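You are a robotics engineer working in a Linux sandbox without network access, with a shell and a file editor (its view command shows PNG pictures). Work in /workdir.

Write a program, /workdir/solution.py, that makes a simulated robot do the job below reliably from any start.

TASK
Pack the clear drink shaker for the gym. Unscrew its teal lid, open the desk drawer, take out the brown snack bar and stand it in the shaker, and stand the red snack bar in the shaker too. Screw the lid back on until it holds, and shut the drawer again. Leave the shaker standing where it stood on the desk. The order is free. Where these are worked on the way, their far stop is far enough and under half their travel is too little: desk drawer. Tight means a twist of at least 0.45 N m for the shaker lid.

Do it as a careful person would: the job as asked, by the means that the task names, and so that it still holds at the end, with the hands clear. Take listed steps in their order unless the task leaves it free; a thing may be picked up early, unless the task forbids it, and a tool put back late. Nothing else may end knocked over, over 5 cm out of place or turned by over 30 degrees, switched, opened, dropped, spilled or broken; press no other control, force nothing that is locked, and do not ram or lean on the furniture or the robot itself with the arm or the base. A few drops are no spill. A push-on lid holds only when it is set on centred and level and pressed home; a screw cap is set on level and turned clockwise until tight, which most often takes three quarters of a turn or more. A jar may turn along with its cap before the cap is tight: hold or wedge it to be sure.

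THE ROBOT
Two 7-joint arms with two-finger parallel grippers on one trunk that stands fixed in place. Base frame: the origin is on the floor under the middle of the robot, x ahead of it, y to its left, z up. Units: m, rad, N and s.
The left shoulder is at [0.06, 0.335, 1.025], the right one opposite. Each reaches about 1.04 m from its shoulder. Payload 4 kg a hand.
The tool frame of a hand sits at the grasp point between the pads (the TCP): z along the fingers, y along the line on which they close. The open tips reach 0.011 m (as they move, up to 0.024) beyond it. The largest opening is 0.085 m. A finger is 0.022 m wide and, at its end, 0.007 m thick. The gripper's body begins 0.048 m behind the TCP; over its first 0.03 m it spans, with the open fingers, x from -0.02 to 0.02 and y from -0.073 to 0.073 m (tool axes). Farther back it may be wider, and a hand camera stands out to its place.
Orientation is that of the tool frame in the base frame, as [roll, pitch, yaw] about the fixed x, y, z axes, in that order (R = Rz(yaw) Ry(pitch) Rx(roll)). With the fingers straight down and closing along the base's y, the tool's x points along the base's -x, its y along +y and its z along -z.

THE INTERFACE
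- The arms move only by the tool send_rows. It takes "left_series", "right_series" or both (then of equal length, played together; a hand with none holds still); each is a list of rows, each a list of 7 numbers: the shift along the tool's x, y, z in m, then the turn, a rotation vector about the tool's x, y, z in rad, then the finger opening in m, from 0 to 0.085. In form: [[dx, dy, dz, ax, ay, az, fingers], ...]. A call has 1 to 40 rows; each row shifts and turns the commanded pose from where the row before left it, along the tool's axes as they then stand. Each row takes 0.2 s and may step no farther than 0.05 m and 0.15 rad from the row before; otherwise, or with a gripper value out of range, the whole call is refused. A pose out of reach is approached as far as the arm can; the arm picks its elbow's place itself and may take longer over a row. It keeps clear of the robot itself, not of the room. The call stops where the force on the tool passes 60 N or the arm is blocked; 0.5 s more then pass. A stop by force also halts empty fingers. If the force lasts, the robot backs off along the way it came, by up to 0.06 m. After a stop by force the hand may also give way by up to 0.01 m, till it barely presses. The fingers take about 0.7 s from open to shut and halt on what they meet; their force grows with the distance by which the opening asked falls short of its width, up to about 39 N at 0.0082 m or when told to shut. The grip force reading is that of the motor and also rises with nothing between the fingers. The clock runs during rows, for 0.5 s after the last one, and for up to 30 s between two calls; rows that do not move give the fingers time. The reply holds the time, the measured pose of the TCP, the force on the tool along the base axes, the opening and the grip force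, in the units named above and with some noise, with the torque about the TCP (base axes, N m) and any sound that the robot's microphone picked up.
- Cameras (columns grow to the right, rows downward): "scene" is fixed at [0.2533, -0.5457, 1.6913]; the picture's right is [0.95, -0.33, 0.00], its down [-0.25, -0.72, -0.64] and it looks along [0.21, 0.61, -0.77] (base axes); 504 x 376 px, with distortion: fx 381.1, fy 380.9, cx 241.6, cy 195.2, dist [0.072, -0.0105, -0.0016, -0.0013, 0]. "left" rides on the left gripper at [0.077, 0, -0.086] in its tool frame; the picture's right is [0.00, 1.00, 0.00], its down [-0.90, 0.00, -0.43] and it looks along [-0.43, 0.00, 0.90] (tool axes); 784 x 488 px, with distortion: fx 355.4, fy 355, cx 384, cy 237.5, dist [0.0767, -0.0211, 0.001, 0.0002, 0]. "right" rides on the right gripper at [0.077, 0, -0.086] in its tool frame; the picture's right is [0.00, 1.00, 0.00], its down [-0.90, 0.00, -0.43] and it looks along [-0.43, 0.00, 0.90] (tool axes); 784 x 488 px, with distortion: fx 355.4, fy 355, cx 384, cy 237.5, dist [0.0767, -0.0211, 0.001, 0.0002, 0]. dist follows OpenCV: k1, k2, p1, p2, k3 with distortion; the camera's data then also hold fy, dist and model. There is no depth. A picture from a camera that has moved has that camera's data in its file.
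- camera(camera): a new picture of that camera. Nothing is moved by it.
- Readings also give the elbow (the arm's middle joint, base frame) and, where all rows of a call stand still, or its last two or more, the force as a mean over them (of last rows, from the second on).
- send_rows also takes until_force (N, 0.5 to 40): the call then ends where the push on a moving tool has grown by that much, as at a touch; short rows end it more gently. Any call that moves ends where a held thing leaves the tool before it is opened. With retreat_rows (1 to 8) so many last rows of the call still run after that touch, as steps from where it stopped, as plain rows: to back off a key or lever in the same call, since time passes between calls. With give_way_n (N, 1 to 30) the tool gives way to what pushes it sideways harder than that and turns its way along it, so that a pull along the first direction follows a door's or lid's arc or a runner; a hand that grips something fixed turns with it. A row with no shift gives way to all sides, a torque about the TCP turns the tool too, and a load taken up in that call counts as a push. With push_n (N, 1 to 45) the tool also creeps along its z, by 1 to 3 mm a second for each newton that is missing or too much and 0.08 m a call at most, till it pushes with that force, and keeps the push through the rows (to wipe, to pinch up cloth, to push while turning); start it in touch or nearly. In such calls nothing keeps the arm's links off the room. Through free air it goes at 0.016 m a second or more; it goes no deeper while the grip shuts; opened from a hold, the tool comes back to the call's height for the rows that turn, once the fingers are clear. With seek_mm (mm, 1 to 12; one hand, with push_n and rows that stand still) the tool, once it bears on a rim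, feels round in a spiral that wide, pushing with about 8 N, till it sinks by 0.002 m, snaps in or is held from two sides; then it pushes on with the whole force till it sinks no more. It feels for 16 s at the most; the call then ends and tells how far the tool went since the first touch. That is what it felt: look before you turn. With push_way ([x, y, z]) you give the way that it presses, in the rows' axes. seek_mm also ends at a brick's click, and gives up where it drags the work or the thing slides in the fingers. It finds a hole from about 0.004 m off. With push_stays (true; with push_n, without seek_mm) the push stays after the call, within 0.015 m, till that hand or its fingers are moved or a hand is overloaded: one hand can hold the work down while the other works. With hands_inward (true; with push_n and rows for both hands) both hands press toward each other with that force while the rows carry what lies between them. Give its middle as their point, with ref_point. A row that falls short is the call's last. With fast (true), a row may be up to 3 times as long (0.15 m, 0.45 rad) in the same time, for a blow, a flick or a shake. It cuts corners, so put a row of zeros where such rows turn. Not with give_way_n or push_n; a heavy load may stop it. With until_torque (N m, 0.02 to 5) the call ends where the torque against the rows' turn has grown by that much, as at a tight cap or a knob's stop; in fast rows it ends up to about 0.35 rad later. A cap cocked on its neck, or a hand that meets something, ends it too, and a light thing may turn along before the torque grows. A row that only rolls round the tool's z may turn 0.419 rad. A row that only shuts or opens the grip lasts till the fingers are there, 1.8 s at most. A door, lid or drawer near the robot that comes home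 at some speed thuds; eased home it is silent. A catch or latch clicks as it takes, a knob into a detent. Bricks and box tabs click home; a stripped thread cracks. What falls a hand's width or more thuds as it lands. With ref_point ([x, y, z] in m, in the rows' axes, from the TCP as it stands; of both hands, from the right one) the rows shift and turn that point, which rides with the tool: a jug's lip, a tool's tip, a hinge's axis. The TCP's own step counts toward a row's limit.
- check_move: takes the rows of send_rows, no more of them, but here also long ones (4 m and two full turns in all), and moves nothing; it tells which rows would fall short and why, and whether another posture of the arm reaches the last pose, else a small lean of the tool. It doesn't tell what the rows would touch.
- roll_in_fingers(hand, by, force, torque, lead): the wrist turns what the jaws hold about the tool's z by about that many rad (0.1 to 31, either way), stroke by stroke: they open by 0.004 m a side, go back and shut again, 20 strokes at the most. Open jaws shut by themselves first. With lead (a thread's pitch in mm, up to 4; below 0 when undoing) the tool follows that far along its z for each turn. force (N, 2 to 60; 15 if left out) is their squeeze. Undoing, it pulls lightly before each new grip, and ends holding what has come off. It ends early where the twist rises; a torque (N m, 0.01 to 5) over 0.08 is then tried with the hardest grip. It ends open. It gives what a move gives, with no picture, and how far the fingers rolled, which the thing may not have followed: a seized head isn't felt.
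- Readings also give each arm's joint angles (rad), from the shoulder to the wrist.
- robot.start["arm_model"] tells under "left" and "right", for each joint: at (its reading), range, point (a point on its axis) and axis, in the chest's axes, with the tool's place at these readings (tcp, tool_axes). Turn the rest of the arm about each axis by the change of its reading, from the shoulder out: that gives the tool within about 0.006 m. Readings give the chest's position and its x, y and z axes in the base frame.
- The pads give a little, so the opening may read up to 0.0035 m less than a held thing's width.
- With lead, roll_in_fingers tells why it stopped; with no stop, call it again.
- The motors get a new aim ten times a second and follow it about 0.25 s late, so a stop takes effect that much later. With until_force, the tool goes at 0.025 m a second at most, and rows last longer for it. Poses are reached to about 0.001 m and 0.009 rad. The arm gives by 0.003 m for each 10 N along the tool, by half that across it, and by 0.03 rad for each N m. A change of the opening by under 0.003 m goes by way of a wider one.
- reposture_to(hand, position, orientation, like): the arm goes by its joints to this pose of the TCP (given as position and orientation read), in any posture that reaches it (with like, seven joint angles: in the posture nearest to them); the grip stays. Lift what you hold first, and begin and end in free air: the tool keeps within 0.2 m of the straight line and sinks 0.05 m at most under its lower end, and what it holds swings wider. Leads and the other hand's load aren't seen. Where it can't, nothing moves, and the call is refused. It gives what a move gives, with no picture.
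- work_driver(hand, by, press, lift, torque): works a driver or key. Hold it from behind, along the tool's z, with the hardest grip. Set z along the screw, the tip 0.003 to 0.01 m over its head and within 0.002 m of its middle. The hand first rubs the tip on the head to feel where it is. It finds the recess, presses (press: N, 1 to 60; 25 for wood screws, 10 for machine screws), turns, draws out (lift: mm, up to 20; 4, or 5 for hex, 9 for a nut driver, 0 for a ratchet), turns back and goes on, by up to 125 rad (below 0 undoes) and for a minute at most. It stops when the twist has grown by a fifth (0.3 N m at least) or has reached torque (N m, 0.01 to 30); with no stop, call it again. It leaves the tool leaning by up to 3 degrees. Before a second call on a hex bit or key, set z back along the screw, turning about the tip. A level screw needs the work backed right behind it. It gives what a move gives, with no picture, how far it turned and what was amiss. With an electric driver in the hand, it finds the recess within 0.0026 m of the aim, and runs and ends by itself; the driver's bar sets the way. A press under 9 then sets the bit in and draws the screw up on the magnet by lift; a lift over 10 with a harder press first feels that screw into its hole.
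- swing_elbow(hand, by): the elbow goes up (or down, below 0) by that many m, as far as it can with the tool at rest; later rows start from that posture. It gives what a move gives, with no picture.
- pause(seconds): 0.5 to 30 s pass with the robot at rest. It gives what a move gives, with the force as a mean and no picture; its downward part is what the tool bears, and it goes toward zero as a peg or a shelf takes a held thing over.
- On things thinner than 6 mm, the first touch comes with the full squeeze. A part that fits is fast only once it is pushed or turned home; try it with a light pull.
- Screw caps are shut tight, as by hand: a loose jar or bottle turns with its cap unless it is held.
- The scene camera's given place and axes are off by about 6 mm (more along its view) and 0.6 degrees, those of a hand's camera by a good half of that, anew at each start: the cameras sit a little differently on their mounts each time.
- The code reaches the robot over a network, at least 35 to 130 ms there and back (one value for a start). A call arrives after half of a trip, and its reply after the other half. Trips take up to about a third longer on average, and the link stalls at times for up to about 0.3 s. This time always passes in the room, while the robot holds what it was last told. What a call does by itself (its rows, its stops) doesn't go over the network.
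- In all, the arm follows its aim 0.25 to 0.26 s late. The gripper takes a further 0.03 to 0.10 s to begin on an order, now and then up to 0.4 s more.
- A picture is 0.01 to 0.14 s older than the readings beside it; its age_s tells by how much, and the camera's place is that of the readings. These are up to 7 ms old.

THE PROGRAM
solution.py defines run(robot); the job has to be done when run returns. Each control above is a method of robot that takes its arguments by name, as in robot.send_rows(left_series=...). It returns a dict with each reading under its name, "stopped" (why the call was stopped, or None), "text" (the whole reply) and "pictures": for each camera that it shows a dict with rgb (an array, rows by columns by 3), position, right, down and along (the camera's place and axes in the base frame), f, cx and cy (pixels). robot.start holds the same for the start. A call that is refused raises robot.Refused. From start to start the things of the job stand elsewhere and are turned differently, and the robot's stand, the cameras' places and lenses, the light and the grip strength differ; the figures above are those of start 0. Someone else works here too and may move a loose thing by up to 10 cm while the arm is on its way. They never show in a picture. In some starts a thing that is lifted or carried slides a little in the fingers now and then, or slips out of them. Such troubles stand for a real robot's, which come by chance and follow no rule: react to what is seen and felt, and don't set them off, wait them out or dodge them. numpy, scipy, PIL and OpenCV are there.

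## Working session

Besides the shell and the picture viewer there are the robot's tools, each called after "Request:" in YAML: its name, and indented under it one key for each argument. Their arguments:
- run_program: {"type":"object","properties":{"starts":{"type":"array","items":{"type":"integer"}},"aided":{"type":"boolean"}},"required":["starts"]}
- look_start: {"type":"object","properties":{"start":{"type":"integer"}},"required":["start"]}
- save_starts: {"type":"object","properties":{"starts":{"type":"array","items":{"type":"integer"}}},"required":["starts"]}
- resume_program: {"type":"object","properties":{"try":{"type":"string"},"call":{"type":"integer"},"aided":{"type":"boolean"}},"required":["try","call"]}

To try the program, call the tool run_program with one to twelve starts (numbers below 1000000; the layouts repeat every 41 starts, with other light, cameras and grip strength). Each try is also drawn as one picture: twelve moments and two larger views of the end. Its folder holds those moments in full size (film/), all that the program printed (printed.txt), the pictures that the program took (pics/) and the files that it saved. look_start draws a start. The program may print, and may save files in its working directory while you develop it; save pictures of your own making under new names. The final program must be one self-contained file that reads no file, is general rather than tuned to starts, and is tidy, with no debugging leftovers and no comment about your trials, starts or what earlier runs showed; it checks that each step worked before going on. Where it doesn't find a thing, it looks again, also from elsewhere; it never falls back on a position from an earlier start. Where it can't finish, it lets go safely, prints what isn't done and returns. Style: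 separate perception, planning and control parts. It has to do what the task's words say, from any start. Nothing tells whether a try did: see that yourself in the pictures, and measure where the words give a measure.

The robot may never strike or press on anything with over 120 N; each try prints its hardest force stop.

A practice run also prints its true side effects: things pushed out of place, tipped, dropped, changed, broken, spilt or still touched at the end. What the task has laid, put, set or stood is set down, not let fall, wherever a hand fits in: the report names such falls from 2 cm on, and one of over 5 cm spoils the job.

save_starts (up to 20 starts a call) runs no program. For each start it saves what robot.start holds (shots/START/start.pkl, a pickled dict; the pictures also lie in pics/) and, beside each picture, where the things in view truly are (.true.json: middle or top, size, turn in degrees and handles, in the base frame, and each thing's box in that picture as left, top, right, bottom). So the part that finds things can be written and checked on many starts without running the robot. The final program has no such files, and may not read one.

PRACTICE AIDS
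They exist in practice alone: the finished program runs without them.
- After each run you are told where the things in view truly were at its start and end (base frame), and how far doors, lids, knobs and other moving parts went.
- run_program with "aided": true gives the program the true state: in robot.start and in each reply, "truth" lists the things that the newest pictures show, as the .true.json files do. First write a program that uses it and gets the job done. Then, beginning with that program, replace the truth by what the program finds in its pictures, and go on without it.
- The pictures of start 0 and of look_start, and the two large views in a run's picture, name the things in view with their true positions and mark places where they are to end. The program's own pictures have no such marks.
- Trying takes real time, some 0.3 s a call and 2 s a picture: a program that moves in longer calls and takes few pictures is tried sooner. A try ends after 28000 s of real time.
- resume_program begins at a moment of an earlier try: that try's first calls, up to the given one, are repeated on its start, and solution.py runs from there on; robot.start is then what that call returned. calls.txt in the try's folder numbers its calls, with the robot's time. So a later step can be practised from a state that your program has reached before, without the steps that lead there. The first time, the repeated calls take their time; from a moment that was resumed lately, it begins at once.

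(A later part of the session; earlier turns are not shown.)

```bash
cd /workdir && cat src/d_ctrl.py; sed -n 1,330p src/e_job.py
```

```text
# ================================================================ control

class Slipped(Trouble):
    """What a hand held has left it."""

    def __init__(self, thing, hand, frame):
        super().__init__(f"the {thing} left the {hand} hand")
        self.thing, self.frame = thing, frame


class Declined(Trouble):
    """The robot has refused a call."""


class Arm:
    """One arm: its readings, what it holds, and the robot calls that move it."""

    def __init__(self, robot, hand, readings, room):
        self.robot, self.hand, self.readings, self.room = robot, hand, readings, room
        self.side = 1 if hand == "left" else -1
        self.chain = Chain(robot.start["arm_model"][hand], np.array(robot.start["chest position"]))
        self.planner = Planner(self.chain, room)
        self.eye = Eye()
        self.other = None
        self.opening = WIDE
        self.command = self.tool
        self.thing, self.held, self.load, self.least = None, None, np.empty((0, 4)), 0.0

    def read(self, name):
        return np.array(self.readings[f"{self.hand}_{name}"], float)

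    @property
    def tool(self):
        return pose(self.read("position"), Rotation.from_euler("xyz", self.read("orientation")).as_matrix())

    @property
    def joints(self):
        return self.read("joint angles")

    @property
    def width(self):
        return float(self.read("width"))

    def extra(self):
        return np.vstack([finger_balls(self.width), self.load])

    def balls(self, posture=None, bare=False):
        """The balls that cover the arm; bare leaves out the fingers and what they hold."""
        q = self.joints if posture is None else posture
        centres, radii = arm_balls(self.chain, q[None], np.empty((0, 4)) if bare else self.extra())
        return np.column_stack([centres[0], radii])

    def hold(self, thing, frame, balls):
        """Note that the fingers hold a thing, which is at this frame."""
        self.thing, self.held = thing, inverse(self.tool) @ frame
        self.load, self.least = placed(self.held, balls), max(0.5 * self.width, self.width - 0.02)
        self.room.things.pop(thing, None)

    def forget(self):
        self.thing, self.held, self.load, self.least = None, None, np.empty((0, 4)), 0.0

    def call(self, name, **arguments):
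        try:
            reply = getattr(self.robot, name)(**arguments)
        except self.robot.Refused as refusal:
            raise Declined(f"{name} was refused: {refusal}") from refusal
        self.readings.update(reply)
        for arm in (self, self.other):
            if arm.width < arm.least:
                slipped, self.command = Slipped(arm.thing, arm.hand, arm.tool @ arm.held), self.tool
                arm.forget()
                raise slipped
        return reply

    def send(self, rows, **options):
        for i in range(0, len(rows), 40):
            reply = self.call("send_rows", **{f"{self.hand}_series": rows[i:i + 40]}, **options)
            if reply["stopped"]:
                break
        return reply

    def rows(self, route, step, angle):
        rows, here = [], self.command
        for goal in route:
            length, swing = gap(here, goal)
            count = max(1, int(np.ceil(max(length / step, swing / angle))))
            marks = [blend(here, goal, share) for share in np.linspace(0, 1, count + 1)]
            for a, b in zip(marks, marks[1:]):
                move = inverse(a) @ b
                rows.append([float(x) for x in (*move[:3, 3], *turn_of(move[:3, :3]), self.opening)])
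            here = goal
        return rows

    def feel(self, *route, step=0.006, angle=0.1, **options):
        """Straight legs through the poses; tells whether something stopped the hand on the way."""
        stopped = bool(self.send(self.rows(route, step, angle), **options)["stopped"])
        length, swing = gap(self.tool, route[-1])
        astray = stopped or "push_n" in options or length > 0.012 or swing > 0.06
        self.command = self.tool if astray else route[-1]
        return stopped

    def glide(self, *route, step=0.02, angle=0.1):
        """Straight legs through the poses, in free air."""
        self.feel(*route, step=step, angle=angle)
        length, swing = gap(self.tool, route[-1])
        if length > 0.015 or swing > 0.08:
            raise Trouble(f"the {self.hand} hand fell short of its goal")

    def wrench(self, **options):
        """Stand still, or press as the options say, and tell the force and the torque on the tool."""
        self.send([[0.0] * 6 + [self.opening]] * 4, **options)
        if options:
            self.command = self.tool
        return np.array([self.read("force"), self.read("wrist_torque")])

    def fingers(self, opening):
        """Set the opening of the empty hand, and tell the width reached."""
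        if self.thing is not None:
            raise Trouble(f"the {self.hand} hand still holds the {self.thing}")
        self.opening = float(opening)
        self.send([[0.0] * 6 + [self.opening]] * 2)
        return self.width

    def spread(self, opening=WIDE):
        if self.opening != opening:
            self.fingers(opening)

    def release(self, opening=WIDE):
        self.forget()
        self.fingers(opening)

    def can_follow(self, *route, ignore=(), margin=0.002):
        cost, _ = self.planner.follow(np.array([[self.tool, *route]]), self.joints[None], self.extra(),
                                      self.other.balls(bare=True), ignore, margin)
        return bool(np.isfinite(cost[0]))

    def travel(self, posture):
        """Go to a posture by joint moves on a clear way."""
        if np.abs(posture - self.joints).max() < 0.03:
            return
        way = self.planner.transit(self.joints, posture, self.extra(), self.other.balls())
        if way is None:
            raise Trouble(f"no clear way for the {self.hand} arm")
        for goal in way:
            start = self.joints
            count = int(np.ceil(np.abs(goal - start).max() / (0.9 if self.thing is None else 0.6)))
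            for share in np.linspace(0, 1, count + 1)[1:]:
                self.reposture(start + share * (goal - start))

    def reposture(self, posture, halvings=3):
        """One joint move; where the robot refuses it, two of half the length."""
        tool = self.chain.frames(posture[None])[0][0]
        try:
            reply = self.call("reposture_to", hand=self.hand, position=tool[:3, 3].tolist(), like=posture.tolist(),
                              orientation=Rotation.from_matrix(tool[:3, :3]).as_euler("xyz").tolist())
        except Declined:
            if not halvings:
                raise
            self.reposture((self.joints + posture) / 2, halvings - 1)
            return self.reposture(posture, halvings - 1)
        astray = reply["stopped"] or gap(self.tool, tool)[0] > 0.02
        self.command = self.tool if astray else tool
        if astray:
            raise Trouble(f"the {self.hand} arm was stopped on its way")

    def picture(self, camera=None):
        return self.call("camera", camera=camera or self.hand)["pictures"][camera or self.hand]

    def view(self):
        return self.eye.view(self.picture(), self.tool, self.width)

# ================================================================ the job

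BARS = ("red bar", "brown bar")
HANDLE_RANGE = 0.13
STROKE = 2.6
TIGHT = 0.70
TIP = deg(58)


def best_route(arms, routes, prices, opening=None, ignore=(), margin=0.004):
    """The arm, the route's number and the first posture of the cheapest route that can be followed, or None."""
    options = []
    for arm in arms:
        extra = arm.extra() if opening is None else finger_balls(opening)
        cost, first, _ = arm.planner.rank(routes, prices, arm.joints, extra, arm.other.balls(), ignore, margin)
        options.append((cost.min(), arm, int(cost.argmin()), first[cost.argmin()]))
    cost, *choice = min(options, key=lambda option: option[0])
    return choice if np.isfinite(cost) else None


def lifted(grip):
    """The poses by which a hand lifts the shaker off the desk, drawing it back a little to spare its reach."""
    return shifted(grip, 0.015 * UP), shifted(backed(grip, 0.025), 0.04 * UP)


def best_meeting(holder, costs, postures, routes, prices, extra):
    """Of the holder's postures the best one at which the other arm can follow one of the routes that belong to it.

    Gives the posture's number, that route and the other arm's first posture.
    """
    worker = holder.other
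    usable = np.flatnonzero(np.isfinite(costs))
    usable = usable[np.argsort(costs[usable])][:40]
    if len(usable):
        routes = np.array([routes(k) for k in usable])
        alone = worker.planner.rank(routes.reshape(-1, *routes.shape[2:]), np.tile(prices, len(usable)),
                                    worker.joints, extra)[0]
        total = costs[usable] + alone.reshape(len(usable), -1).min(1)
        for k in np.argsort(total)[:np.isfinite(total).sum()]:
            other = holder.balls(postures[usable[k]], bare=True)
            cost, first, _ = worker.planner.rank(routes[k], prices, worker.joints, extra, other, margin=0.0)
            if np.isfinite(cost.min()):
                return usable[k], routes[k, cost.argmin()], first[cost.argmin()]
    raise Trouble("the hands find no place to meet")


class Job:
    """The steps of the job, and what is known of the things between them."""

    def __init__(self, robot):
        self.room, readings = Room(), dict(robot.start)
        self.arms = [Arm(robot, hand, readings, self.room) for hand in HANDS]
        self.arms[0].other, self.arms[1].other = self.arms[::-1]
        for arm in self.arms:
            arm.eye.calibrate(robot.start["pictures"][arm.hand], arm.tool)
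        self.shaker = None
        self.home = None
        self.taken = None
        self.tipper = None
        self.capped = True
        self.lid = None
        self.lid_fell = False
        self.bars = {}
        self.packed = []

    # ---------------------------------------------------------------- looking

    @staticmethod
    def view(arm):
        """What an arm's camera sees past the robot and its load."""
        view = arm.view()
        view.hide_balls(np.vstack([arm.other.balls(), placed(arm.tool, arm.load)]))
        return view

    def scene_view(self):
        view = View(self.arms[0].picture("scene"))
        view.hide_balls(np.vstack([arm.balls() for arm in self.arms]))
        return view

    def overview(self):
        self.park(*self.arms)
        free = [arm for arm in self.arms if arm.thing is None]
        for arm in free:
            arm.spread()
        return [self.view(arm) for arm in free]

    def view_from(self, target, slopes, distances):
        """A view of a point from the free hand that gets there best, or None."""
        free = [arm for arm in self.arms if arm.thing is None]
        turns = deg([0, 20, -20, 45, -45])
        routes = viewpoints(target, heading(self.room.desk[:3, 0]) + turns, deg(slopes), distances)
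        prices = np.repeat(np.abs(turns), len(routes) // len(turns))
        choice = free and best_route(free, routes, prices, WIDE, margin=0.03)
        if not choice:
            return None
        arm, _, posture = choice
        self.park(arm.other)
        arm.travel(posture)
        arm.spread()
        return self.view(arm)

    def desk_views(self, near=None):
        """Lists of views of the desk's top, each taken when asked for: from afar first, then from nearer."""
        yield self.overview()
        spots = list(carry(self.room.desk, [(0.02, side, DESK_TOP) for side in (-0.05, 0.22, -0.32)]))
        for spot in spots if near is None else [near[:3, 3], *spots]:
            view = self.view_from(spot, (45, 60), (0.36, 0.46))
            yield [view] if view else []
        self.park(*self.arms)
        yield [self.scene_view()]

    def drawer_views(self):
        """Lists of views into the drawer, each taken when asked for: from above, and under the desk's edge."""
        for side, (depth, slopes) in itertools.product((-0.13, 0.13), ((-0.26, (55, 65)), (-0.15, (28, 34)))):
            view = self.view_from(carry(self.room.desk, [depth, side, DRAWER_FLOOR]), slopes, (0.33, 0.4))
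            yield [view] if view else []

    def search_desk(self, name, find, near=None):
        for views in filter(None, self.desk_views(near)):
            found = find(views)
            if found is not None:
                return found
        raise Trouble(f"the {name} is not to be seen")

    def note_shaker(self, frame):
        self.shaker, self.room.things["shaker"] = frame, placed(frame, shaker_balls())

    def note_lid(self, frame):
        self.lid, self.room.things["lid"] = frame, placed(frame, lid_balls())

    def note_bar(self, name, frame, views=()):
        self.bars[name], self.room.things[name] = frame, placed(frame, bar_balls())
        if views and frame[2, 3] < DRAWER_RIM:
            self.room.clutter = find_clutter(views, self.room, frame)

    def locate_shaker(self):
        self.note_shaker(self.search_desk(
            "shaker", lambda views: find_shaker(views, self.room.desk, self.capped, self.shaker), self.shaker))
        self.room.surveyed = True

    def locate_lid(self):
        """Look for the lid on the desk; where it is not there, see whether it sits on the shaker."""
        def find(views):
            for view in views:
                view.hide_balls(self.room.things["shaker"] * [1, 1, 1, 1.3])
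            return find_lid(views, self.room.desk)

        try:
            self.note_lid(self.search_desk("lid", find, self.lid))
        except Trouble:
            self.lid = None
            self.room.things.pop("lid", None)
            self.capped = find_shaker(self.overview(), self.room.desk, True, self.shaker) is not None
            raise

    def locate_bar(self, name):
        """Look for a bar where it is expected and then elsewhere; far from there a doubtful sight counts last."""
        last = self.bars.get(name)
        in_drawer = name == "brown bar" if last is None else last[2, 3] < DRAWER_RIM
        places = [(self.desk_views(None if in_drawer else last), DESK_TOP, None if in_drawer else last)]
        if self.room.pulled > 0.1:
            places.insert(0 if in_drawer else 1, (self.drawer_views(), DRAWER_FLOOR, None))
        seen = []
        for sights, surface, near in places:
            seen.append(([], surface))
            for views in sights:
                seen[-1][0].extend(views)
                found = None if near is None else find_bar(views, self.room, name, surface, near, lenient=True)
                found = find_bar(views, self.room, name, surface) if found is None else found
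                if found is not None:
                    return self.note_bar(name, found, views)
        for views, surface in seen:
            found = find_bar(views, self.room, name, surface, lenient=True)
            if found is not None:
                return self.note_bar(name, found, views)
        raise Trouble(f"the {name} is not to be seen")

    def note_fall(self, thing, frame):
        """Expect a thing that has left a hand right below where it was."""
        in_drawer = carry(inverse(self.room.desk), frame[:3, 3])[0] < DESK_EDGE
        if thing == "shaker":
            self.note_shaker(pose([*frame[:2, 3], DESK_TOP]))
        elif thing == "lid":
            self.note_lid(pose([*frame[:2, 3], DESK_TOP]))
            self.capped, self.lid_fell = False, True
        else:
            self.note_bar(thing, pose([*frame[:2, 3], (DRAWER_FLOOR if in_drawer else DESK_TOP) + BAR_THICK / 2]))

    def survey(self):
        """Find the desk and the things that stand on it."""
        views = self.overview()
        self.room.desk = find_desk(views)
        for azimuth in deg([0, 70]):
            if self.room.desk is None:
                self.park(*self.arms, azimuth=azimuth)
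                views += [self.scene_view(), *map(self.view, self.arms)]
                self.room.desk = find_desk(views)
        if self.room.desk is None:
            raise Trouble("the desk is not to be seen")
        self.locate_shaker()
        self.locate_bar("red bar")

    @staticmethod
    def watch_shaker(holder):
        """See how the shaker now sits in the hand that holds it; tells whether it was seen, and whether capped."""
        seen, capped = shaker_in_fingers(holder.view(), holder.tool @ holder.held, held=True)
        if seen is not None:
            pads = carry(inverse(seen), holder.tool[:3, 3])[2] * UP
            offset = carry(inverse(holder.tool), carry(seen, pads))
            holder.hold("shaker", shifted(seen, -offset[1] * holder.tool[:3, 1]), shaker_balls())
        return seen is not None, capped

    def close_in(self, arm, thing, route, find, ignore=()):
        """Follow a route to its last pose but one, shifting it with the thing till two looks in a row agree.

        Gives the thing's frame and the shift; the shift is None where the thing calls for a new plan.
        """
        shift, seen = np.eye(4), thing
        for look in range(len(route) + 3):
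            stop = route[min(look, len(route) - 2)]
            arm.glide(shift @ stop)
            before, seen = seen, find([self.view(arm)], seen)
            if seen is None:
                return None, None
            shift = seen @ inverse(thing)
            length, swing = gap(thing, seen)
            if length > 0.03 or swing > 0.25 or not arm.can_follow(
                    shift @ stop, shift @ route[-1], ignore=ignore, margin=-0.002):
                return seen, None
            length, swing = gap(before, seen)
            if look >= max(1, len(route) - 2) and length < 0.005 and swing < 0.06:
                break
        arm.glide(shift @ route[-2])
        return seen, shift

    # ---------------------------------------------------------------- arms

    @staticmethod
    def park(*arms, azimuth=deg(35)):
        """Bring arms out of each other's way, to where their cameras overlook the desk; a bar is held flat."""
        for arm in arms:
            if arm.thing in BARS:
                poses = [pose([0.55, 0.48 * arm.side, 1.15], aim(-arm.side * deg(15), tilt, roll))
                         for tilt, roll in itertools.product(deg([80, 55, 20]), deg([90, -90]))]
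            else:
                poses = [pose([0.42, 0.48 * arm.side, 1.18], aim(-arm.side * azimuth, tilt, np.pi))
                         for tilt in deg([32, 38])]
            if not any(np.less(gap(arm.tool, place), (0.02, 0.05)).all() for place in poses):
                choice = best_route([arm], np.array(poses)[:, None], 0.1 * np.arange(len(poses)))
                if choice is None:
                    raise Trouble(f"the {arm.hand} arm cannot be parked")
                arm.travel(choice[2])

    @staticmethod
    def withdraw(arm, *legs):
        """Leave by the first of some shifts that is clear."""
        for shift in legs:
            if arm.can_follow(shifted(arm.command, shift)):
                return arm.glide(shifted(arm.command, shift))

    # ---------------------------------------------------------------- drawer

    def slide_drawer(self, goal, by_handle, to_stop=False):
        """One haul of the drawer; to_stop goes on gently till it meets its stop, and eases off the robot's plate."""
        desk, inward = self.room.desk, self.room.desk[:3, 0]
        routes, prices = (handle_routes if by_handle else panel_routes)(desk, self.room.pulled, goal)
        opening = 0.034 if by_handle else 0.066
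        self.park(*self.arms)
        pulled, self.room.pulled = self.room.pulled, 0.0
        choice = best_route(self.arms, routes, prices, opening, margin=-0.006)
        self.room.pulled = pulled
        if choice is None:
            raise Trouble("no hand reaches the drawer")
        arm, number, posture = choice
        before, grip = routes[number][:2]
        arm.fingers(opening)
        arm.travel(posture)
        arm.glide(before)
        if by_handle and arm.feel(shifted(grip, 0.035 * inward), until_force=5):
            self.note_drawer_front(arm)
            arm.glide(shifted(arm.tool, -0.006 * inward))
        elif not by_handle:
            arm.feel(grip, until_force=8)
        low, high = (0.008, 0.018) if by_handle else (0.02, 0.032)
        if not low < arm.fingers(0) < high:
            arm.fingers(opening)
            arm.glide(before)
            raise Trouble("the fingers missed the drawer")
        if not by_handle:
            self.room.pulled = DRAWER_FRONT + DRAWER_WALL / 2 - carry(inverse(desk), carry(arm.tool, [0, 0, 0.012]))[0]
        start, way, length = arm.tool, np.sign(pulled - goal) * inward, abs(self.room.pulled - goal)
        arm.feel(shifted(arm.command, max(0.0, length - 0.03 * to_stop) * way), step=0.012)
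        stopped = to_stop and arm.feel(shifted(arm.command, 0.055 * way), step=0.003, until_force=12)
        self.room.pulled -= (arm.tool[:3, 3] - start[:3, 3]) @ inward
        kept, arm.command = arm.width > low, arm.tool
        if stopped and 0 < goal < DRAWER_TRAVEL:
            arm.glide(shifted(arm.command, 0.003 * inward))
            self.room.pulled -= 0.003
        elif stopped and abs(self.room.pulled - goal) < 0.012:
            self.room.pulled = goal
        arm.fingers(opening)
        if by_handle:
            arm.glide(backed(arm.command, 0.025))
            self.withdraw(arm, -0.03 * arm.command[:3, 2])
        else:
            arm.glide(shifted(arm.command, 0.06 * UP))
        if not kept or abs(self.room.pulled - goal) > 0.03:
            raise Trouble("the drawer did not follow the hand")

    def note_drawer_front(self, arm):
        """The fingertips touch the drawer's front: this tells where the desk is, or how far out the drawer."""
        tips = [(x, y * (arm.width / 2 + 0.007), tip_reach(arm.width)) for x in (-0.011, 0.011) for y in (-1, 1)]
        front = carry(inverse(self.room.desk) @ arm.tool, tips)[:, 0].max()
        error = front - (DRAWER_FRONT - self.room.pulled)
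        if self.room.pulled == 0 and abs(error) < 0.025:
            self.room.desk = self.room.desk @ pose([error, 0, 0])
        elif abs(error) < 0.03:
            self.room.pulled -= error

    def open_drawer(self):
        if self.room.pulled < HANDLE_RANGE - 0.025:
            self.slide_drawer(HANDLE_RANGE, by_handle=True)
        self.slide_drawer(drawer_reach(self.room.desk), by_handle=False, to_stop=True)

    def shut_drawer(self):
        if self.room.pulled > HANDLE_RANGE + 0.025:
            self.slide_drawer(HANDLE_RANGE, by_handle=False)
        if self.room.pulled > 0.004:
            self.slide_drawer(0.0, by_handle=True, to_stop=True)
```

```bash
cd /workdir && sed -n 330,887p src/e_job.py
```

```text
            self.slide_drawer(0.0, by_handle=True, to_stop=True)
        if self.room.pulled > 0.008:
            raise Trouble("the drawer stands ajar")

    # ---------------------------------------------------------------- shaker

    def shaker_plan(self, arms):
        """The arm, the route to the shaker and its first posture, for a grip from which it can be carried and tipped."""
        options = []
        for arm in arms:
            line = self.shaker[:3, 3] - arm.chain.shoulder
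            routes, prices = [], []
            for slant, azimuth in itertools.product(deg(np.arange(-60, 61, 12)), deg([15, 60])):
                grip = shaker_grip(self.shaker, heading(line) + slant)
                work = pose([0.62, 0.05, 0.9], aim(-arm.side * azimuth, deg(87)))
                routes.append([shifted(backed(grip, 0.16), 0.06 * UP), shifted(backed(grip, 0.075), 0.012 * UP), grip,
                               *lifted(grip), work, work @ spin(z=arm.side * TIP)])
                prices.append(0.3 * abs(slant) + 15 * max(0.0, np.linalg.norm(line) - 0.92))
            cost, first, _ = arm.planner.rank(routes, prices, arm.joints, finger_balls(WIDE), ignore=("shaker",))
            options.append((cost.min(), arm, routes[cost.argmin()][:3], first[cost.argmin()]))
        cost, *choice = min(options, key=lambda option: option[0])
        return choice if np.isfinite(cost) else None

    def take_shaker(self, arms):
        """Grip the shaker from the side with one of the arms and lift it."""
        for _ in range(5):
            plan = self.shaker_plan(arms)
            if plan is None:
                raise Trouble("no hand reaches the shaker")
            arm, route, posture = plan
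            self.park(arm.other)
            arm.spread()
            arm.travel(posture)
            seen, shift = self.close_in(arm, self.shaker, route, ignore=("shaker",),
                                        find=lambda views, near: find_shaker(views, self.room.desk, self.capped, near))
            if seen is not None:
                self.note_shaker(seen)
            if shift is not None and self.grip_shaker(arm, shift @ route[-1]):
                return arm
            self.withdraw(arm, 0.02 * UP - 0.05 * arm.command[:3, 2])
            if seen is None:
                self.locate_shaker()
        raise Trouble("the shaker could not be gripped")

    def grip_shaker(self, arm, grip):
        """Slide the fingers round the shaker, close them and lift; where that fails, back out."""
        start = arm.command
        arm.feel(grip, step=0.005, until_force=4)
        seen, _ = shaker_in_fingers(arm.view(), self.shaker, held=False)
        if seen is not None:
            self.note_shaker(pose([*seen[:2, 3], DESK_TOP]))
        offset = carry(inverse(arm.tool), carry(self.shaker, SHAKER_WAIST * UP))
        if seen is not None and 0.003 < abs(offset[2]) < 0.02:
            arm.feel(backed(arm.command, -offset[2]), step=0.005, until_force=4)
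            offset = carry(inverse(arm.tool), carry(self.shaker, SHAKER_WAIST * UP))
        if abs(offset[2]) > 0.007 or not 0.074 < arm.fingers(0) < 0.083:
            arm.fingers(WIDE)
            arm.glide(start, step=0.008)
            return False
        self.shaker, self.taken = shifted(self.shaker, -offset[1] * arm.tool[:3, 1]), heading(arm.tool[:3, 2])
        self.home = self.shaker if self.home is None else self.home
        arm.hold("shaker", self.shaker, shaker_balls())
        arm.glide(*lifted(arm.command), step=0.008)
        return True

    def present(self, holder, tips, routes, prices, extra):
        """Carry the shaker to where the other hand can work on it, and bring that hand there.

        Gives that hand's route, and whether the lid is seen on the neck.
        """
        poses = work_poses(holder.side, tips)
        legs = np.array([[holder.tool, work @ spin(z=-holder.side * tip), work]
                         for work, tip in zip(poses, itertools.cycle(tips))])
        costs, ends = holder.planner.follow(legs, np.tile(holder.joints, (len(legs), 1)), holder.extra(),
                                            holder.other.balls())
        costs += [3 * over_desk(self.room.desk, work[:3, 3]) for work in poses]
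        shakers = np.array(poses) @ holder.held
        number, route, posture = best_meeting(holder, costs, ends, lambda k: routes(shakers[k]), prices, extra)
        holder.glide(*legs[number, 1:], angle=0.07)
        holder.other.travel(posture)
        seen, capped = self.watch_shaker(holder)
        shaker = holder.tool @ holder.held
        if not seen or not np.less(gap(shaker, shakers[number]), (0.045, 0.15)).all():
            raise Trouble("the shaker has shifted in the fingers")
        return shaker @ inverse(shakers[number]) @ route, capped

    def return_shaker(self, arm):
        """Set the shaker down where it stood; where the arm cannot get there, where it was last taken from."""
        upright = pose(arm.command[:3, 3], aim(heading(arm.command[:3, 2]), deg(87)))
        arm.glide(upright, angle=0.07)
        spare = 0.0 if self.watch_shaker(arm)[0] else 0.05
        ahead = heading(inverse(arm.held)[:3, 2])
        downs = [place @ spin(z=self.taken + slant - ahead) @ inverse(arm.held)
                 for place in (self.home, self.shaker) for slant in deg([0, 12, -12, 24, -24])]
        down = next((down for down in downs if arm.can_follow(*lifted(down)[::-1], margin=0.0)), downs[5])
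        low, high = (shifted(place, spare * UP) for place in lifted(down))
        arm.glide(high, angle=0.07)
        arm.feel(low, until_force=5)
        for _ in range(3):
            touched = arm.feel(shifted(down, -0.025 * UP), step=0.004, until_force=4)
            frame = arm.tool @ arm.held
            if touched and frame[2, 3] < DESK_TOP + 0.004:
                break
            self.watch_shaker(arm)
        if not touched:
            raise Trouble("the shaker found no ground")
        arm.release()
        self.note_shaker(pose([*frame[:2, 3], DESK_TOP]))
        arm.glide(backed(arm.command, 0.06), step=0.008)
        self.withdraw(arm, 0.05 * UP - 0.08 * arm.command[:3, 2], 0.05 * UP)

    # ---------------------------------------------------------------- lid

    @staticmethod
    def twisting_routes(shaker):
        """Ways to come down on the lid and turn it a stroke clockwise."""
        lid = shaker @ pose([0, 0, LID_TOP - LID_HEIGHT])
        grips = [lid_grip(lid, azimuth) for azimuth in deg(np.arange(0, 360, 60))]
        return [[backed(grip, 0.06), grip, grip @ spin(z=STROKE / 2), grip @ spin(z=STROKE)] for grip in grips]

    def grip_lid(self, arm, grip):
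        arm.feel(grip, until_force=6)
        if not 0.071 < arm.fingers(0) < 0.08:
            arm.fingers(WIDE)
            arm.glide(backed(arm.command, 0.05))
            raise Trouble("the fingers missed the lid")

    def unscrew(self, arm, route):
        """Turn the lid anticlockwise, stroke by stroke, till it lifts; it is left on the neck, the hand open."""
        above, end, middle, start = route
        arm.glide(above, backed(middle, 0.06), backed(start, 0.06), angle=0.14)
        for stroke in range(5):
            self.grip_lid(arm, start)
            rise = 0.0016 * (stroke + 1) if stroke < 2 else 0.003
            arm.glide(backed(middle, rise - 0.0008), backed(end, rise), angle=0.14)
            free = stroke > 0 and not arm.feel(backed(arm.command, 0.012), step=0.003, until_force=6)
            if free:
                arm.feel(backed(arm.command, -0.016), step=0.003, until_force=3)
            arm.fingers(WIDE)
            if free:
                return
            start = backed(route[3], rise)
            arm.glide(backed(middle, rise), start, angle=0.14)
        raise Trouble("the lid does not come off")

    def free_spots(self, depths=(-0.098, -0.02)):
        """Free places on the desk, and their prices."""
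        spots = carry(self.room.desk, [(x, y, DESK_TOP) for x in depths for y in np.arange(-0.42, 0.34, 0.06)])
        crowd = [self.shaker[:3, 3]] + [balls[:, :3].mean(0) for balls in self.room.things.values()
                                        if balls[0, 2] > DESK_TOP]
        lanes = np.array([point + share * unit((arm.chain.shoulder - point) * [1, 1, 0])
                          for point in crowd for arm in self.arms for share in (0.06, 0.12, 0.18)])
        near, lane = (np.linalg.norm((spots[:, None] - points)[..., :2], axis=2).min(1) for points in (np.array(crowd), lanes))
        prices = 12 * np.clip(0.22 - near, 0, None) + 12 * np.clip(0.14 - lane, 0, None)
        return spots[near > 0.125], prices[near > 0.125]

    def lift_lid(self, arm, lid):
        """Lift the loose lid off the neck, with the fingers as slanted as the reach to the desk will need."""
        spots, prices = self.free_spots()
        outward = heading(carry(inverse(lid), arm.chain.shoulder)) + np.pi
        options = []
        for tilt, roll in itertools.product(deg([0, 30, 48, 62]), (0, np.pi)):
            downs = [lid_grip(pose(spot), heading(spot - arm.chain.shoulder), tilt, roll) for spot in spots]
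            laying = arm.planner.rank([[shifted(down, 0.05 * UP), down] for down in downs], prices, arm.joints,
                                      finger_balls(WIDE), margin=0.002)[0].min()
            grips = [lid_grip(lid, outward + slant, tilt, roll) for slant in deg([0, 35, -35, 70, -70])]
            routes = [[backed(grip, 0.06), grip, shifted(grip, 0.04 * lid[:3, 2])] for grip in grips]
            cost, first, _ = arm.planner.rank(routes, np.zeros(len(routes)), arm.joints, finger_balls(WIDE),
                                              arm.other.balls(bare=True), margin=0.002)
            options.append((laying + cost.min() + 0.5 * tilt, routes[cost.argmin()], first[cost.argmin()]))
        cost, (before, grip, raised), posture = min(options, key=lambda option: option[0])
        if not np.isfinite(cost):
            raise Trouble("there is no place for the lid")
        arm.travel(posture)
        arm.glide(before)
        self.grip_lid(arm, grip)
        arm.hold("lid", lid, lid_balls())
        if arm.feel(raised, step=0.004, until_force=8):
            arm.release()
            arm.glide(backed(arm.command, 0.06))
            raise Trouble("the lid is still caught on the neck")
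        self.capped = self.lid_fell = False

    def uncap(self):
        if self.lid_fell and not self.capped:
            self.locate_lid()
        if not self.capped:
            return
        holder = self.take_shaker(self.arms)
        worker = holder.other
        worker.spread()
        route, _ = self.present(holder, (0.0,), self.twisting_routes, np.zeros(6), finger_balls(WIDE))
        self.unscrew(worker, route)
        worker.glide(backed(worker.command, 0.06))
        self.lift_lid(worker, holder.tool @ holder.held @ pose([0, 0, LID_TOP - LID_HEIGHT + 0.003]))
        self.let_go()

    def take_lid(self):
        """Lift the lid off the desk with an arm whose partner reaches the shaker."""
        if self.lid is None:
            self.locate_lid()
        for _ in range(5):
            arms = [arm for arm in self.arms if self.shaker_plan([arm.other])]
            ways = list(itertools.product(deg(np.arange(-90, 136, 15)), deg([0, 30, 48, 62]), (0, np.pi)))
            grips = [lid_grip(self.lid, *way) for way in ways]
            routes = [[backed(grip, 0.07), grip, shifted(grip, 0.04 * UP)] for grip in grips]
            choice = arms and best_route(arms, routes, [tilt for _, tilt, _ in ways], WIDE, ("lid",), 0.002)
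            if not choice:
                raise Trouble("no hand reaches the lid")
            arm, number, posture = choice
            self.park(arm.other)
            arm.spread()
            arm.travel(posture)
            seen, shift = self.close_in(arm, self.lid, routes[number][:2], ignore=("lid",),
                                        find=lambda views, near: find_lid(views, self.room.desk, near))
            if seen is None:
                self.locate_lid()
                continue
            self.note_lid(seen)
            if shift is not None:
                upturned = self.lid_fell and self.lid_is_hollow(arm)
                self.grip_lid(arm, shift @ grips[number])
                seen = shifted(seen, -carry(inverse(arm.tool), seen[:3, 3])[1] * arm.tool[:3, 1])
                arm.hold("lid", seen @ pose(LID_HEIGHT * UP) @ spin(x=np.pi) if upturned else seen, lid_balls())
                arm.glide(shifted(arm.command, 0.04 * UP), step=0.008)
                self.lid, self.lid_fell = None, False
                if not upturned:
                    return arm
                self.turn_over(arm, max(deg(30), ways[number][1]))
        raise Trouble("the lid could not be gripped")

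    def lid_is_hollow(self, arm):
        """Feel with the shut fingertips whether the lid lies with its open side up."""
        start, over = arm.command, fingertip_at(self.lid[:3, 3] + 0.035 * UP, arm.command[:3, :3])
        arm.fingers(0)
        arm.glide(over)
        touched = arm.feel(shifted(over, -0.025 * UP), step=0.003, until_force=3)
        arm.glide(over, start)
        arm.spread()
        return not touched

    def turn_over(self, giver, tilt):
        """The other hand takes the upturned lid from its closed side, and lays it down the right way up."""
        taker, across = giver.other, heading(inverse(giver.held)[:3, 1])
        self.meet(giver, giver.held, [lid_grip(pose(), across + half, tilt) for half in (0, np.pi)], WIDE)
        self.grip_lid(taker, taker.command)
        taker.hold("lid", giver.tool @ giver.held, lid_balls())
        giver.release()
        giver.glide(backed(giver.command, 0.06), step=0.01)
        self.let_go()

    def seat_lid(self, arm):
        """Lower the lid on to the neck; where it bears on the rim, feel for the neck, and then look whether it sits."""
        holder, miss = arm.other, np.zeros(3)

        def height():
            return (inverse(holder.tool @ holder.held) @ arm.tool @ arm.held)[2, 3] - (LID_TOP - LID_HEIGHT)

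        for _ in range(4):
            shaker = holder.tool @ holder.held
            lid, axis = inverse(shaker) @ arm.command @ arm.held, shaker[:3, 2]
            seated = shifted(shaker, miss + (LID_TOP - LID_HEIGHT) * axis) @ spin(z=heading(lid[:3, 0])) @ inverse(arm.held)
            arm.glide(shifted(seated, 0.028 * axis))
            free = arm.wrench()
            arm.feel(shifted(seated, -0.008 * axis), step=0.002, until_force=3)
            if height() > 0.009:
                way = (arm.tool[:3, :3].T @ -axis).tolist()
                force, torque = arm.wrench(push_n=3, push_way=way) - free
                contact = np.cross(axis, torque + np.cross(arm.tool[:3, 3] - carry(shaker, SHAKER_RIM * UP), force))
                arm.wrench(push_n=5, seek_mm=5, push_way=way)
                miss = 0.5 * miss + 0.003 * unit(contact + 1e-9)
            if all(self.watch_shaker(holder)) and height() < 0.009:
                return
            arm.glide(shifted(arm.command, 0.02 * axis), step=0.008)
        raise Trouble("the lid does not find the neck")

    def screw_tight(self, arm, route):
        """Turn the lid clockwise, stroke by stroke, till the twist says it is tight."""
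        def twist():
            return -arm.read("wrist_torque") @ arm.tool[:3, 2]

        _, start, middle, end = route
        for _ in range(6):
            self.grip_lid(arm, start)
            stopped = arm.feel(middle, end @ spin(z=-0.3), step=0.02, angle=0.14, push_n=5, until_torque=0.35)
            for _ in range(14 if stopped else 0):
                if twist() > TIGHT:
                    break
                arm.feel(arm.command @ spin(z=0.03), angle=0.015)
            tight = twist() > TIGHT
            arm.fingers(WIDE)
            if tight:
                arm.glide(backed(arm.command, 0.06))
                return
            arm.glide(middle, start, angle=0.14)
        arm.glide(backed(arm.command, 0.06))
        raise Trouble("the lid does not get tight")

    def put_lid_on(self):
        """Seat the lid on the neck; gives the arm that then holds the shaker."""
        worker = self.take_lid()
        self.park(worker)
        holder = self.take_shaker([worker.other])

        def routes(shaker):
            grips = [shaker @ pose([0, 0, LID_TOP - LID_HEIGHT + 0.003]) @ spin(z=angle) @ inverse(worker.held)
                     for angle in deg(np.arange(0, 360, 45))]
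            return [[shifted(grip, 0.04 * shaker[:3, 2]), grip, backed(grip, 0.06)] for grip in grips]

        self.present(holder, (0.0,), routes, np.zeros(8), finger_balls(WIDE))
        self.seat_lid(worker)
        worker.release()
        self.capped = True
        worker.glide(backed(worker.command, 0.06))
        self.park(worker)
        return holder

    def cap(self):
        holder = self.take_shaker(self.arms) if self.capped else self.put_lid_on()
        worker = holder.other
        worker.spread()
        route, sits = self.present(holder, (0.0,), self.twisting_routes, np.zeros(6), finger_balls(WIDE))
        if not sits:
            self.capped, self.lid_fell = False, True
            self.lift_lid(worker, holder.tool @ holder.held @ pose([0, 0, LID_TOP - LID_HEIGHT + 0.007]))
            raise Trouble("the lid sat askew on the neck")
        worker.glide(route[0])
        self.screw_tight(worker, route)
        self.park(worker)
        self.return_shaker(holder)

    # ---------------------------------------------------------------- bars

    def take_bar(self, name):
        """Lift a bar by a grip across its width."""
        self.locate_bar(name)
        for _ in range(7):
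            bar = self.bars[name]
            in_drawer = bar[2, 3] < DRAWER_RIM
            surface = DRAWER_FLOOR if in_drawer else DESK_TOP
            self.park(*self.arms)
            for skews, opening in (((0,), 0.058), ((18, -18, 34, -34), 0.08)):
                grips = bar_grips(self.room, bar, surface, skews, opening)
                routes = [[backed(grip, 0.13 if in_drawer else 0.08), backed(grip, 0.06), grip] for _, grip, _ in grips]
                choice = best_route(self.arms, routes, [price for *_, price in grips], opening, (name,), 0.003)
                if choice:
                    break
            else:
                self.drag_bar(name)
                self.locate_bar(name)
                continue
            arm, number, posture = choice
            arm.fingers(opening)
            arm.travel(posture)
            seen, shift = self.close_in(arm, grips[number][0], routes[number][1:], ignore=(name,),
                                        find=lambda views, near: find_bar(views, self.room, name, surface, near, True))
            if shift is not None:
                self.note_bar(name, seen)
                blocked = arm.feel(shift @ routes[number][-1], until_force=6)
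                if not blocked and BAR_THICK - 0.004 < arm.fingers(0) < BAR_WIDTH + 0.003:
                    self.lift_bar(arm, name, seen, in_drawer)
                    return arm
                if arm.width < 0.001:
                    self.room.decoys.append(seen)
                arm.fingers(opening)
                seen = None
            arm.glide(backed(arm.command, 0.06))
            if seen is None:
                self.locate_bar(name)
            else:
                self.note_bar(name, seen)
        raise Trouble(f"the {name} could not be gripped")

    def lift_bar(self, arm, name, bar, in_drawer):
        """Note how the closing fingers have centred and turned the bar, and lift it clear."""
        across = arm.tool[:3, 1] * np.sign(arm.tool[:3, 1] @ bar[:3, 1])
        pads = carry(arm.tool, [0, 0, 0.014])
        along = np.cross(across, UP)
        middle = pads + ((bar[:3, 3] - pads) @ bar[:3, 0]) * along
        frame = pose([*middle[:2], bar[2, 3]], np.column_stack([along, across, np.cross(along, across)]))
        if arm.width < (BAR_THICK + BAR_WIDTH) / 2:
            frame = shifted(frame @ spin(x=np.pi / 2), (BAR_WIDTH - BAR_THICK) / 2 * UP)
        arm.hold(name, frame, bar_balls())
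        arm.glide(shifted(backed(arm.command, 0.02), 0.006 * UP), step=0.008)
        outward, back = -self.room.desk[:3, 0], -arm.command[:3, 2]
        for _ in range(8):
            if placed(arm.tool, arm.load)[:, 2].min() > DESK_TOP + 0.05:
                break
            self.withdraw(arm, 0.04 * UP, 0.04 * back, 0.03 * outward, 0.02 * UP + 0.02 * outward, 0.015 * UP)

    def drag_bar(self, name):
        """Draw a bar that no grip reaches to a better place, under the shut fingertips."""
        shifts = drag_shifts(self.room, name, self.bars[name])[:8]
        for margin, shift in itertools.product((-0.001, -0.008), shifts):
            routes, prices = drag_routes(self.room.desk, self.bars[name], shift)
            choice = best_route(self.arms, routes, prices, 0.0, (name,), margin)
            if choice:
                break
        else:
            raise Trouble(f"no hand reaches the {name}")
        arm, number, posture = choice
        before, above, end, after, _ = routes[number]
        arm.fingers(0)
        arm.travel(posture)
        arm.glide(before)
        if not arm.feel(above, until_force=4):
            arm.feel(shifted(above, -0.012 * UP), step=0.003, until_force=3)
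            arm.feel(shifted(end, (arm.command[2, 3] - above[2, 3] + 0.004) * UP), step=0.004, push_n=4,
                     push_way=(end[:3, :3].T @ -UP).tolist())
            arm.feel(after, until_force=6)
        arm.glide(backed(arm.command, 0.05))
        self.withdraw(arm, -0.05 * arm.command[:3, 2])

    def meet(self, giver, held, grips, opening):
        """Bring the other hand's open fingers round what a hand holds, to one of some grips in that thing's frame."""
        taker = giver.other
        takes = [pose([x, 0, 0.95], aim(-taker.side * azimuth, tilt, roll)) for x, azimuth, tilt, roll in itertools.product(
            (0.6, 0.76), deg([20, 45, 70, 95]), deg([45, 70, 90]), deg(np.arange(0, 360, 45)))]
        things = [pose(take[:3, 3], take[:3, :3] @ grips[0][:3, :3].T) for take in takes]
        prices = [3 * over_desk(self.room.desk, take[:3, 3]) + abs(take[2, 0]) for take in takes]
        costs, postures, _ = giver.planner.rank([[give, backed(give, 0.06)] for give in things @ inverse(held)],
                                                prices, giver.joints, giver.extra(), taker.balls())
        number, route, posture = best_meeting(
            giver, costs, postures, lambda k: [[backed(grip, 0.075), grip] for grip in things[k] @ grips],
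            np.zeros(len(grips)), finger_balls(opening))
        giver.travel(postures[number])
        taker.spread(opening)
        taker.travel(posture)
        before, grip = giver.tool @ held @ inverse(things[number]) @ route
        taker.glide(before)
        taker.feel(grip, until_force=6)

    def hand_over(self, giver):
        """The other hand takes the bar end-on by the thin fin at its free end."""
        taker, name = giver.other, giver.thing
        held = giver.held if giver.width > 0.012 else giver.held @ spin(z=np.pi)
        self.meet(giver, held, [fin_grip(0.032) @ spin(z=flip) for flip in (0, np.pi)], 0.06)
        thick = False
        for _ in range(9):
            width = taker.fingers(0)
            if thick and 0.0015 < width < 0.006:
                break
            thick = thick or width >= 0.006
            taker.fingers(0.035)
            taker.feel(backed(taker.command, 0.005 if width >= 0.006 else -0.008), until_force=6)
        else:
            taker.glide(backed(taker.command, 0.075))
            raise Trouble(f"the {taker.hand} hand did not get hold of the {name}")
        taker.hold(name, taker.tool @ inverse(fin_grip(BAR_FIN)), bar_balls())
        giver.release(0.06)
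        giver.glide(backed(giver.command, 0.06), step=0.01)
        return taker

    def pack(self, name):
        """Stand a bar in the shaker."""
        if name in self.packed:
            return
        self.uncap()
        worker = self.hand_over(self.take_bar(name))
        if worker is self.tipper or not self.shaker_plan([worker.other]):
            self.park(worker.other)
            worker = self.hand_over(worker)
        self.park(worker.other, worker)
        holder = self.take_shaker([worker.other])
        height = 0.011 if self.packed else -0.006
        route, _ = self.present(holder, (TIP,), lambda shaker: [slide_in(shaker, height, flip) for flip in (1, -1)],
                                np.zeros(2), finger_balls(0))
        worker.glide(route[0])
        seen = bar_in_fingers(worker.view(), worker.tool, worker.tool @ worker.held)
        if seen is not None:
            route = route @ worker.held @ inverse(seen) @ worker.tool
            worker.hold(name, seen, bar_balls())
            worker.glide(route[0])
        if not worker.feel(route[1], until_force=6):
            worker.feel(route[2], until_force=12)
        if np.linalg.norm(worker.tool[:3, 3] - route[-1][:3, 3]) > 0.02:
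            worker.glide(route[0], step=0.01)
            raise Trouble(f"the {name} does not go into the shaker")
        worker.release(0.011)
        self.packed.append(name)
        worker.glide(backed(worker.command, 0.08), step=0.008)
        self.tipper = holder
        self.park(worker)
        self.return_shaker(holder)

    # ---------------------------------------------------------------- the whole

    def put_down(self, arm):
        """Lay the lid or a bar on a free place of the desk."""
        name = arm.thing
        leans = [(0.0, 0.0)] if name == "lid" else itertools.product((0.0, 0.45, -0.45), (0.0, np.pi))
        frames, prices = [], []
        spots = zip(*self.free_spots((-0.098, -0.02) if name == "lid" else (-0.05, 0.0)))
        for (spot, price), (pitch, flip), slant in itertools.product(spots, leans, deg([0, 40, -40])):
            height = 0.0 if name == "lid" else max(BAR_THICK, BAR_LENGTH * abs(np.sin(pitch))) / 2
            lying = spin(y=pitch) @ spin(x=flip)
            yaw = heading(spot - arm.chain.shoulder) - heading((lying @ inverse(arm.held))[:3, 2]) + slant
            frames.append(pose(spot + height * UP) @ spin(z=yaw) @ lying)
            prices.append(price + 4 * abs(pitch))
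        routes = [[shifted(down, 0.05 * UP), down, backed(down, 0.05)] for down in np.array(frames) @ inverse(arm.held)]
        choice = best_route([arm], routes, prices, arm.width, margin=0.002)
        if choice is None:
            raise Trouble(f"there is no place to lay the {name}")
        _, number, posture = choice
        arm.travel(posture)
        arm.feel(shifted(routes[number][1], -0.01 * UP), step=0.004, until_force=3)
        place = (arm.tool @ arm.held)[:2, 3]
        arm.release(min(WIDE, arm.width + 0.02))
        if name == "lid":
            self.note_lid(pose([*place, DESK_TOP]))
        else:
            self.note_bar(name, frames[number])
        arm.glide(backed(arm.command, 0.05), step=0.01)

    def let_go(self):
        """Put down whatever is held, and park the arms."""
        for arm in self.arms:
            if arm.thing is None and arm.opening == 0 and arm.width > 0.0015:
                arm.fingers(min(WIDE, arm.width + 0.02))
                self.withdraw(arm, -0.05 * arm.command[:3, 2])
        for arm in self.arms:
            if arm.thing == "shaker":
                self.park(arm.other)
                self.return_shaker(arm)
        for arm in self.arms:
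            if arm.thing is not None:
                self.park(arm.other)
                self.put_down(arm)
        self.park(*self.arms)

    def succeeds(self, step, *arguments):
        try:
            step(*arguments)
        except Trouble as trouble:
            print(f"Trouble: {trouble}.")
            if isinstance(trouble, Slipped):
                self.note_fall(trouble.thing, trouble.frame)
            return False
        return True

    def attempt(self, step, *arguments):
        for _ in range(5):
            if self.succeeds(step, *arguments):
                return True
            if not self.succeeds(self.let_go):
                self.succeeds(self.let_go)
        return False

    def run(self):
        steps = [("find the things", self.survey), ("open the drawer", self.open_drawer), ("unscrew the lid", self.uncap),
                 ("pack the red bar", self.pack, "red bar"), ("pack the brown bar", self.pack, "brown bar"),
                 ("screw the lid on", self.cap), ("shut the drawer", self.shut_drawer), ("clear the hands", self.let_go)]
        undone = [words for words, *step in steps if not self.attempt(*step)]
        print("Not done: " + ", ".join(undone) + "." if undone else "All done.")


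def run(robot):
    Job(robot).run()
```

```bash
cd /workdir/dev && cat e28.py; cat hook.py | head -150
```

```text
from data import *
ims=[]
for tag in sys.argv[1:]:
    r,k,n=tag.split('_'); d=rec(glob.glob(f'/workdir/runs/{r}_start{k}/v{n}_*.png')[0]); v=view_of(d); t=truth(d,'drink shaker')
    F,cap=shaker_in_fingers(v,d['tool']@d['held'],True); R=d['tool'][:3,:3]
    print(tag,np.round(LOG['held'],2),'true tilt',t['tilt'],'centre in tool',carry(inverse(d['tool']),t['centre'])*1000, None if F is None else ((carry(F,.084*UP)-t['centre'])@R*1000,np.degrees(np.arccos(F[2,2]))),d['width'])
    im=d['picture']['rgb'].copy()
    if F is not None:
        for p in v.project(carry(F,np.vstack([ring(RING_RADIUS,RING_HEIGHT-RING_THICK/2,60),ring(.041,.131,40),ring(.041,.0,40)]))): cv2.circle(im,tuple(p.round().astype(int).tolist()),1,(255,0,255),-1)
    ims.append(im[:400,90:700])
save(ims,2)

import pickle, time, builtins, sys, traceback
_log=open('log.txt','a')
def print(*a,**k): builtins.print(*a,file=_log,flush=True)
np.set_printoptions(precision=4, suppress=True, linewidth=200)
LAST={'reply':{},'truth':None,'n':0,'t':time.process_time()}
TNAME={'red bar':'snack bar','brown bar':'snack bar','shaker':'drink shaker','lid':'shaker lid'}
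def where(n=2):
    names=[f.name for f in traceback.extract_stack()[:-n] if hasattr(Job,f.name) and f.name not in('run','attempt','succeeds','view','__init__','park')]
    return '/'.join(names[-2:])
def mm(v): return '('+' '.join('%.1f'%(1000*x) for x in np.ravel(v))+')'
_call=Arm.call
def call(self,name,**k):
    LAST['n']+=1; dt=time.process_time()-LAST['t']
    if dt>6: print('   cpu %.0f s'%dt,where())
    real=getattr(self.robot,name)
    class R:
        Refused=self.robot.Refused
    def spy(**kk):
        r=real(**kk); LAST['truth']=r.get('truth'); LAST['reply']=r; return r
    rb=self.robot; self.robot=R; setattr(R,name,spy)
    try: r=_call(self,name,**k)
    except Trouble as t:
        if 'like' in k:
            q=self.joints+np.linspace(0,1,9)[:,None]*(np.array(k['like'])-self.joints); c,r=arm_balls(self.chain,q,np.empty((0,4))); tips=self.chain.frames(q)[0][:,:3,3]
            print('   !! from',self.hand,self.joints.round(2),'to',np.round(k['like'],2),'other %.3f'%(ball_distance(c,self.other.balls(bare=True))-r).min(),'room %.3f'%(self.room.distance(c)-r).min(),'z',tips[[0,4,8],2].round(2),'xy',tips[8,:2].round(2))
        print(LAST['n'],'!!',where(),t,'|',(LAST['reply'].get('stopped') or '')[:150]); raise
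    finally: self.robot=rb; LAST['t']=time.process_time()
    h=self.hand; snd=[x for x in r['text'].split('\n') if x.lower().startswith(('sound','heard','micro'))]
    rows=k.get(h+'_series'); still=rows and not np.any(np.array(rows)[:,:6])
    F=np.linalg.norm(self.read('force'))
    if r['stopped'] or snd or F>12 or (still and rows[0][6]==0) or VERBOSE and name!='camera' or 'until_torque' in k:
        print(LAST['n'],h[0],where(),mm(self.tool[:3,3]),'F',self.read('force'),'Mz %.2f'%(self.read('wrist_torque')@self.tool[:3,2]),'w %.1f'%(1000*self.width),(r['stopped'] or '').replace('stopped in row','row').replace('the force on the tool','F').replace(' hand)',')').split(' changed by')[0][:70],*snd)
    for a in (self,self.other):
        if a.thing and LAST['truth']:
            mid=(a.tool@a.held)@np.array([0,0,{'shaker':.084,'lid':.01}.get(a.thing,0),1])
            c=[t for t in LAST['truth'] if t['name']==TNAME[a.thing]]
            if c:
                t=min(c,key=lambda t:np.linalg.norm(t['centre']-mid[:3])); e=a.tool[:3,:3].T@(t['centre']-mid[:3]); key=(a.hand,a.thing,a.held.tobytes())
                if np.linalg.norm(e)<.08 and (key not in LAST or np.linalg.norm(LAST[key]-e)>.0025):
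                    print(LAST['n'],'  ','SLID' if key in LAST else 'held',a.hand[0],a.thing,mm(e),'tilt',t['tilt'],where(),'F',a.read('force'),a.other.read('force')); LAST[key]=e
    seen=LAST.setdefault('seen',{}); busy={TNAME[a.thing] for a in (self,self.other) if a.thing}
    if 'drink shaker' in busy: busy|={'shaker lid','snack bar'}
    for t in LAST['truth'] or []:
        nm=t['name']
        if nm=='snack bar':
            if abs(t['centre'][2]-.79)>.008: continue
        elif nm not in('drink shaker','shaker lid') or nm=='shaker lid' and t['centre'][2]>.82: continue
        if nm in busy: seen.pop(nm,None); continue
        if nm in seen and np.linalg.norm(np.subtract(t['centre'],seen[nm][0]))>.004: print(LAST['n'],'   MOVED',nm,mm(np.subtract(t['centre'],seen[nm][0])),'since',seen[nm][1],h[0],name,where(),'hand at %.2f'%np.linalg.norm(self.tool[:3,3]-t['centre']))
        seen[nm]=(t['centre'],LAST['n'])
    for nm in busy: seen.pop(nm,None)
    return r
Arm.call=call
_picture=Arm.picture
def picture(self,camera=None):
    p=_picture(self,camera); f='v%03d_%s_%s'%(LAST['n'],camera or self.hand,where().replace('/','-'))
    cv2.imwrite(f+'.png',p['rgb'][:,:,::-1])
    j=LAST['job']
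    pickle.dump(dict(picture={k:v for k,v in p.items() if k!='rgb'},truth=LAST['truth'],tool=self.tool,width=self.width,other=self.other.balls(),own=self.balls(),thing=self.thing,held=self.held,
        other_tool=self.other.tool,other_thing=self.other.thing,other_held=self.other.held,desk=j.room.desk,pulled=j.room.pulled,capped=j.capped,packed=list(j.packed)),open(f+'.pkl','wb'))
    return p
Arm.picture=picture
_attempt=Job.attempt
def attempt(self,step,*a):
    LAST['job']=self
    pass; print('==',step.__name__,*a,'call',LAST['n'],'t',self.arms[0].readings['clock'])
    ok=_attempt(self,step,*a)
    if not ok and STOP: raise SystemExit
    return ok
Job.attempt=attempt
def tget(name,near):
    c=[t for t in LAST['truth'] or [] if t['name']==name]
    return min(c,key=lambda t:np.linalg.norm(np.subtract(t['centre'],near)),default=None)
def spied(fn,name,key,h):
    def f(*a,**k):
        out=fn(*a,**k); F=out[0] if isinstance(out,tuple) else out; info=LOG.get(key)
        if key=='bar': info=sorted([o[0] for o in info])[::-1][:2]
        t=F is not None and name and tget(name,F[:3,3]); e=''
        if t:
            E=carry(F,[0,0,h])-t['centre']; e=mm(E)
            if key=='bar': e=mm(E@F[:3,:3])+' %.0f deg'%np.degrees(wrap(heading(F[:3,0])-deg(t['yaw']),np.pi))
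            if np.linalg.norm(E)>(.006 if 'close_in' in where() or key=='held' else .025): e+=' ERR'
        print(LAST['n'],'  see',fn.__name__,where(),'None' if F is None else e or mm(F[:3,3]),np.round(info,2),out[1] if isinstance(out,tuple) else '')
        return out
    return f
find_shaker=spied(find_shaker,'drink shaker','shaker',.084); shaker_in_fingers=spied(shaker_in_fingers,'drink shaker','held',.084)
find_lid=spied(find_lid,'shaker lid','lid',.0085); find_bar=spied(find_bar,'snack bar','bar',0); find_desk=spied(find_desk,None,'desk',0)
_bif=bar_in_fingers
def bar_in_fingers(*a):
    F=_bif(*a); t=F is not None and tget('snack bar',F[:3,3])
    print(LAST['n'],'  see fin',np.round(LOG['fin'],2),mm((F[:3,3]-t['centre'])@a[1][:3,:3]) if t else 'ERR'); return F
_feel=Arm.feel
def feel(self,*r,**k):
    a=self.tool
    if k.get('step')==0.002:
        s,l=tget('drink shaker',a[:3,3]),tget('shaker lid',a[:3,3])
        if s and l: print('   HOVER lid-shaker',mm(np.subtract(l['centre'],s['centre'])),'tilt',s['tilt'],l['tilt'],'lid err',mm((a@self.held)[:2,3]-l['centre'][:2]))
    out=_feel(self,*r,**k)
    if 'until_torque' in k: print('   STROKE %.2f'%gap(a,self.tool)[1],out)
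    return out
Arm.feel=feel
VERBOSE=False; STOP=False
_run=run
def run(robot):
    try: _run(robot)
    except SystemExit: pass
    except Exception: print(traceback.format_exc())
```

View /workdir/dev/pics/m.png

```text
The path /workdir/dev/pics/m.png does not exist. Please provide a valid path.
```

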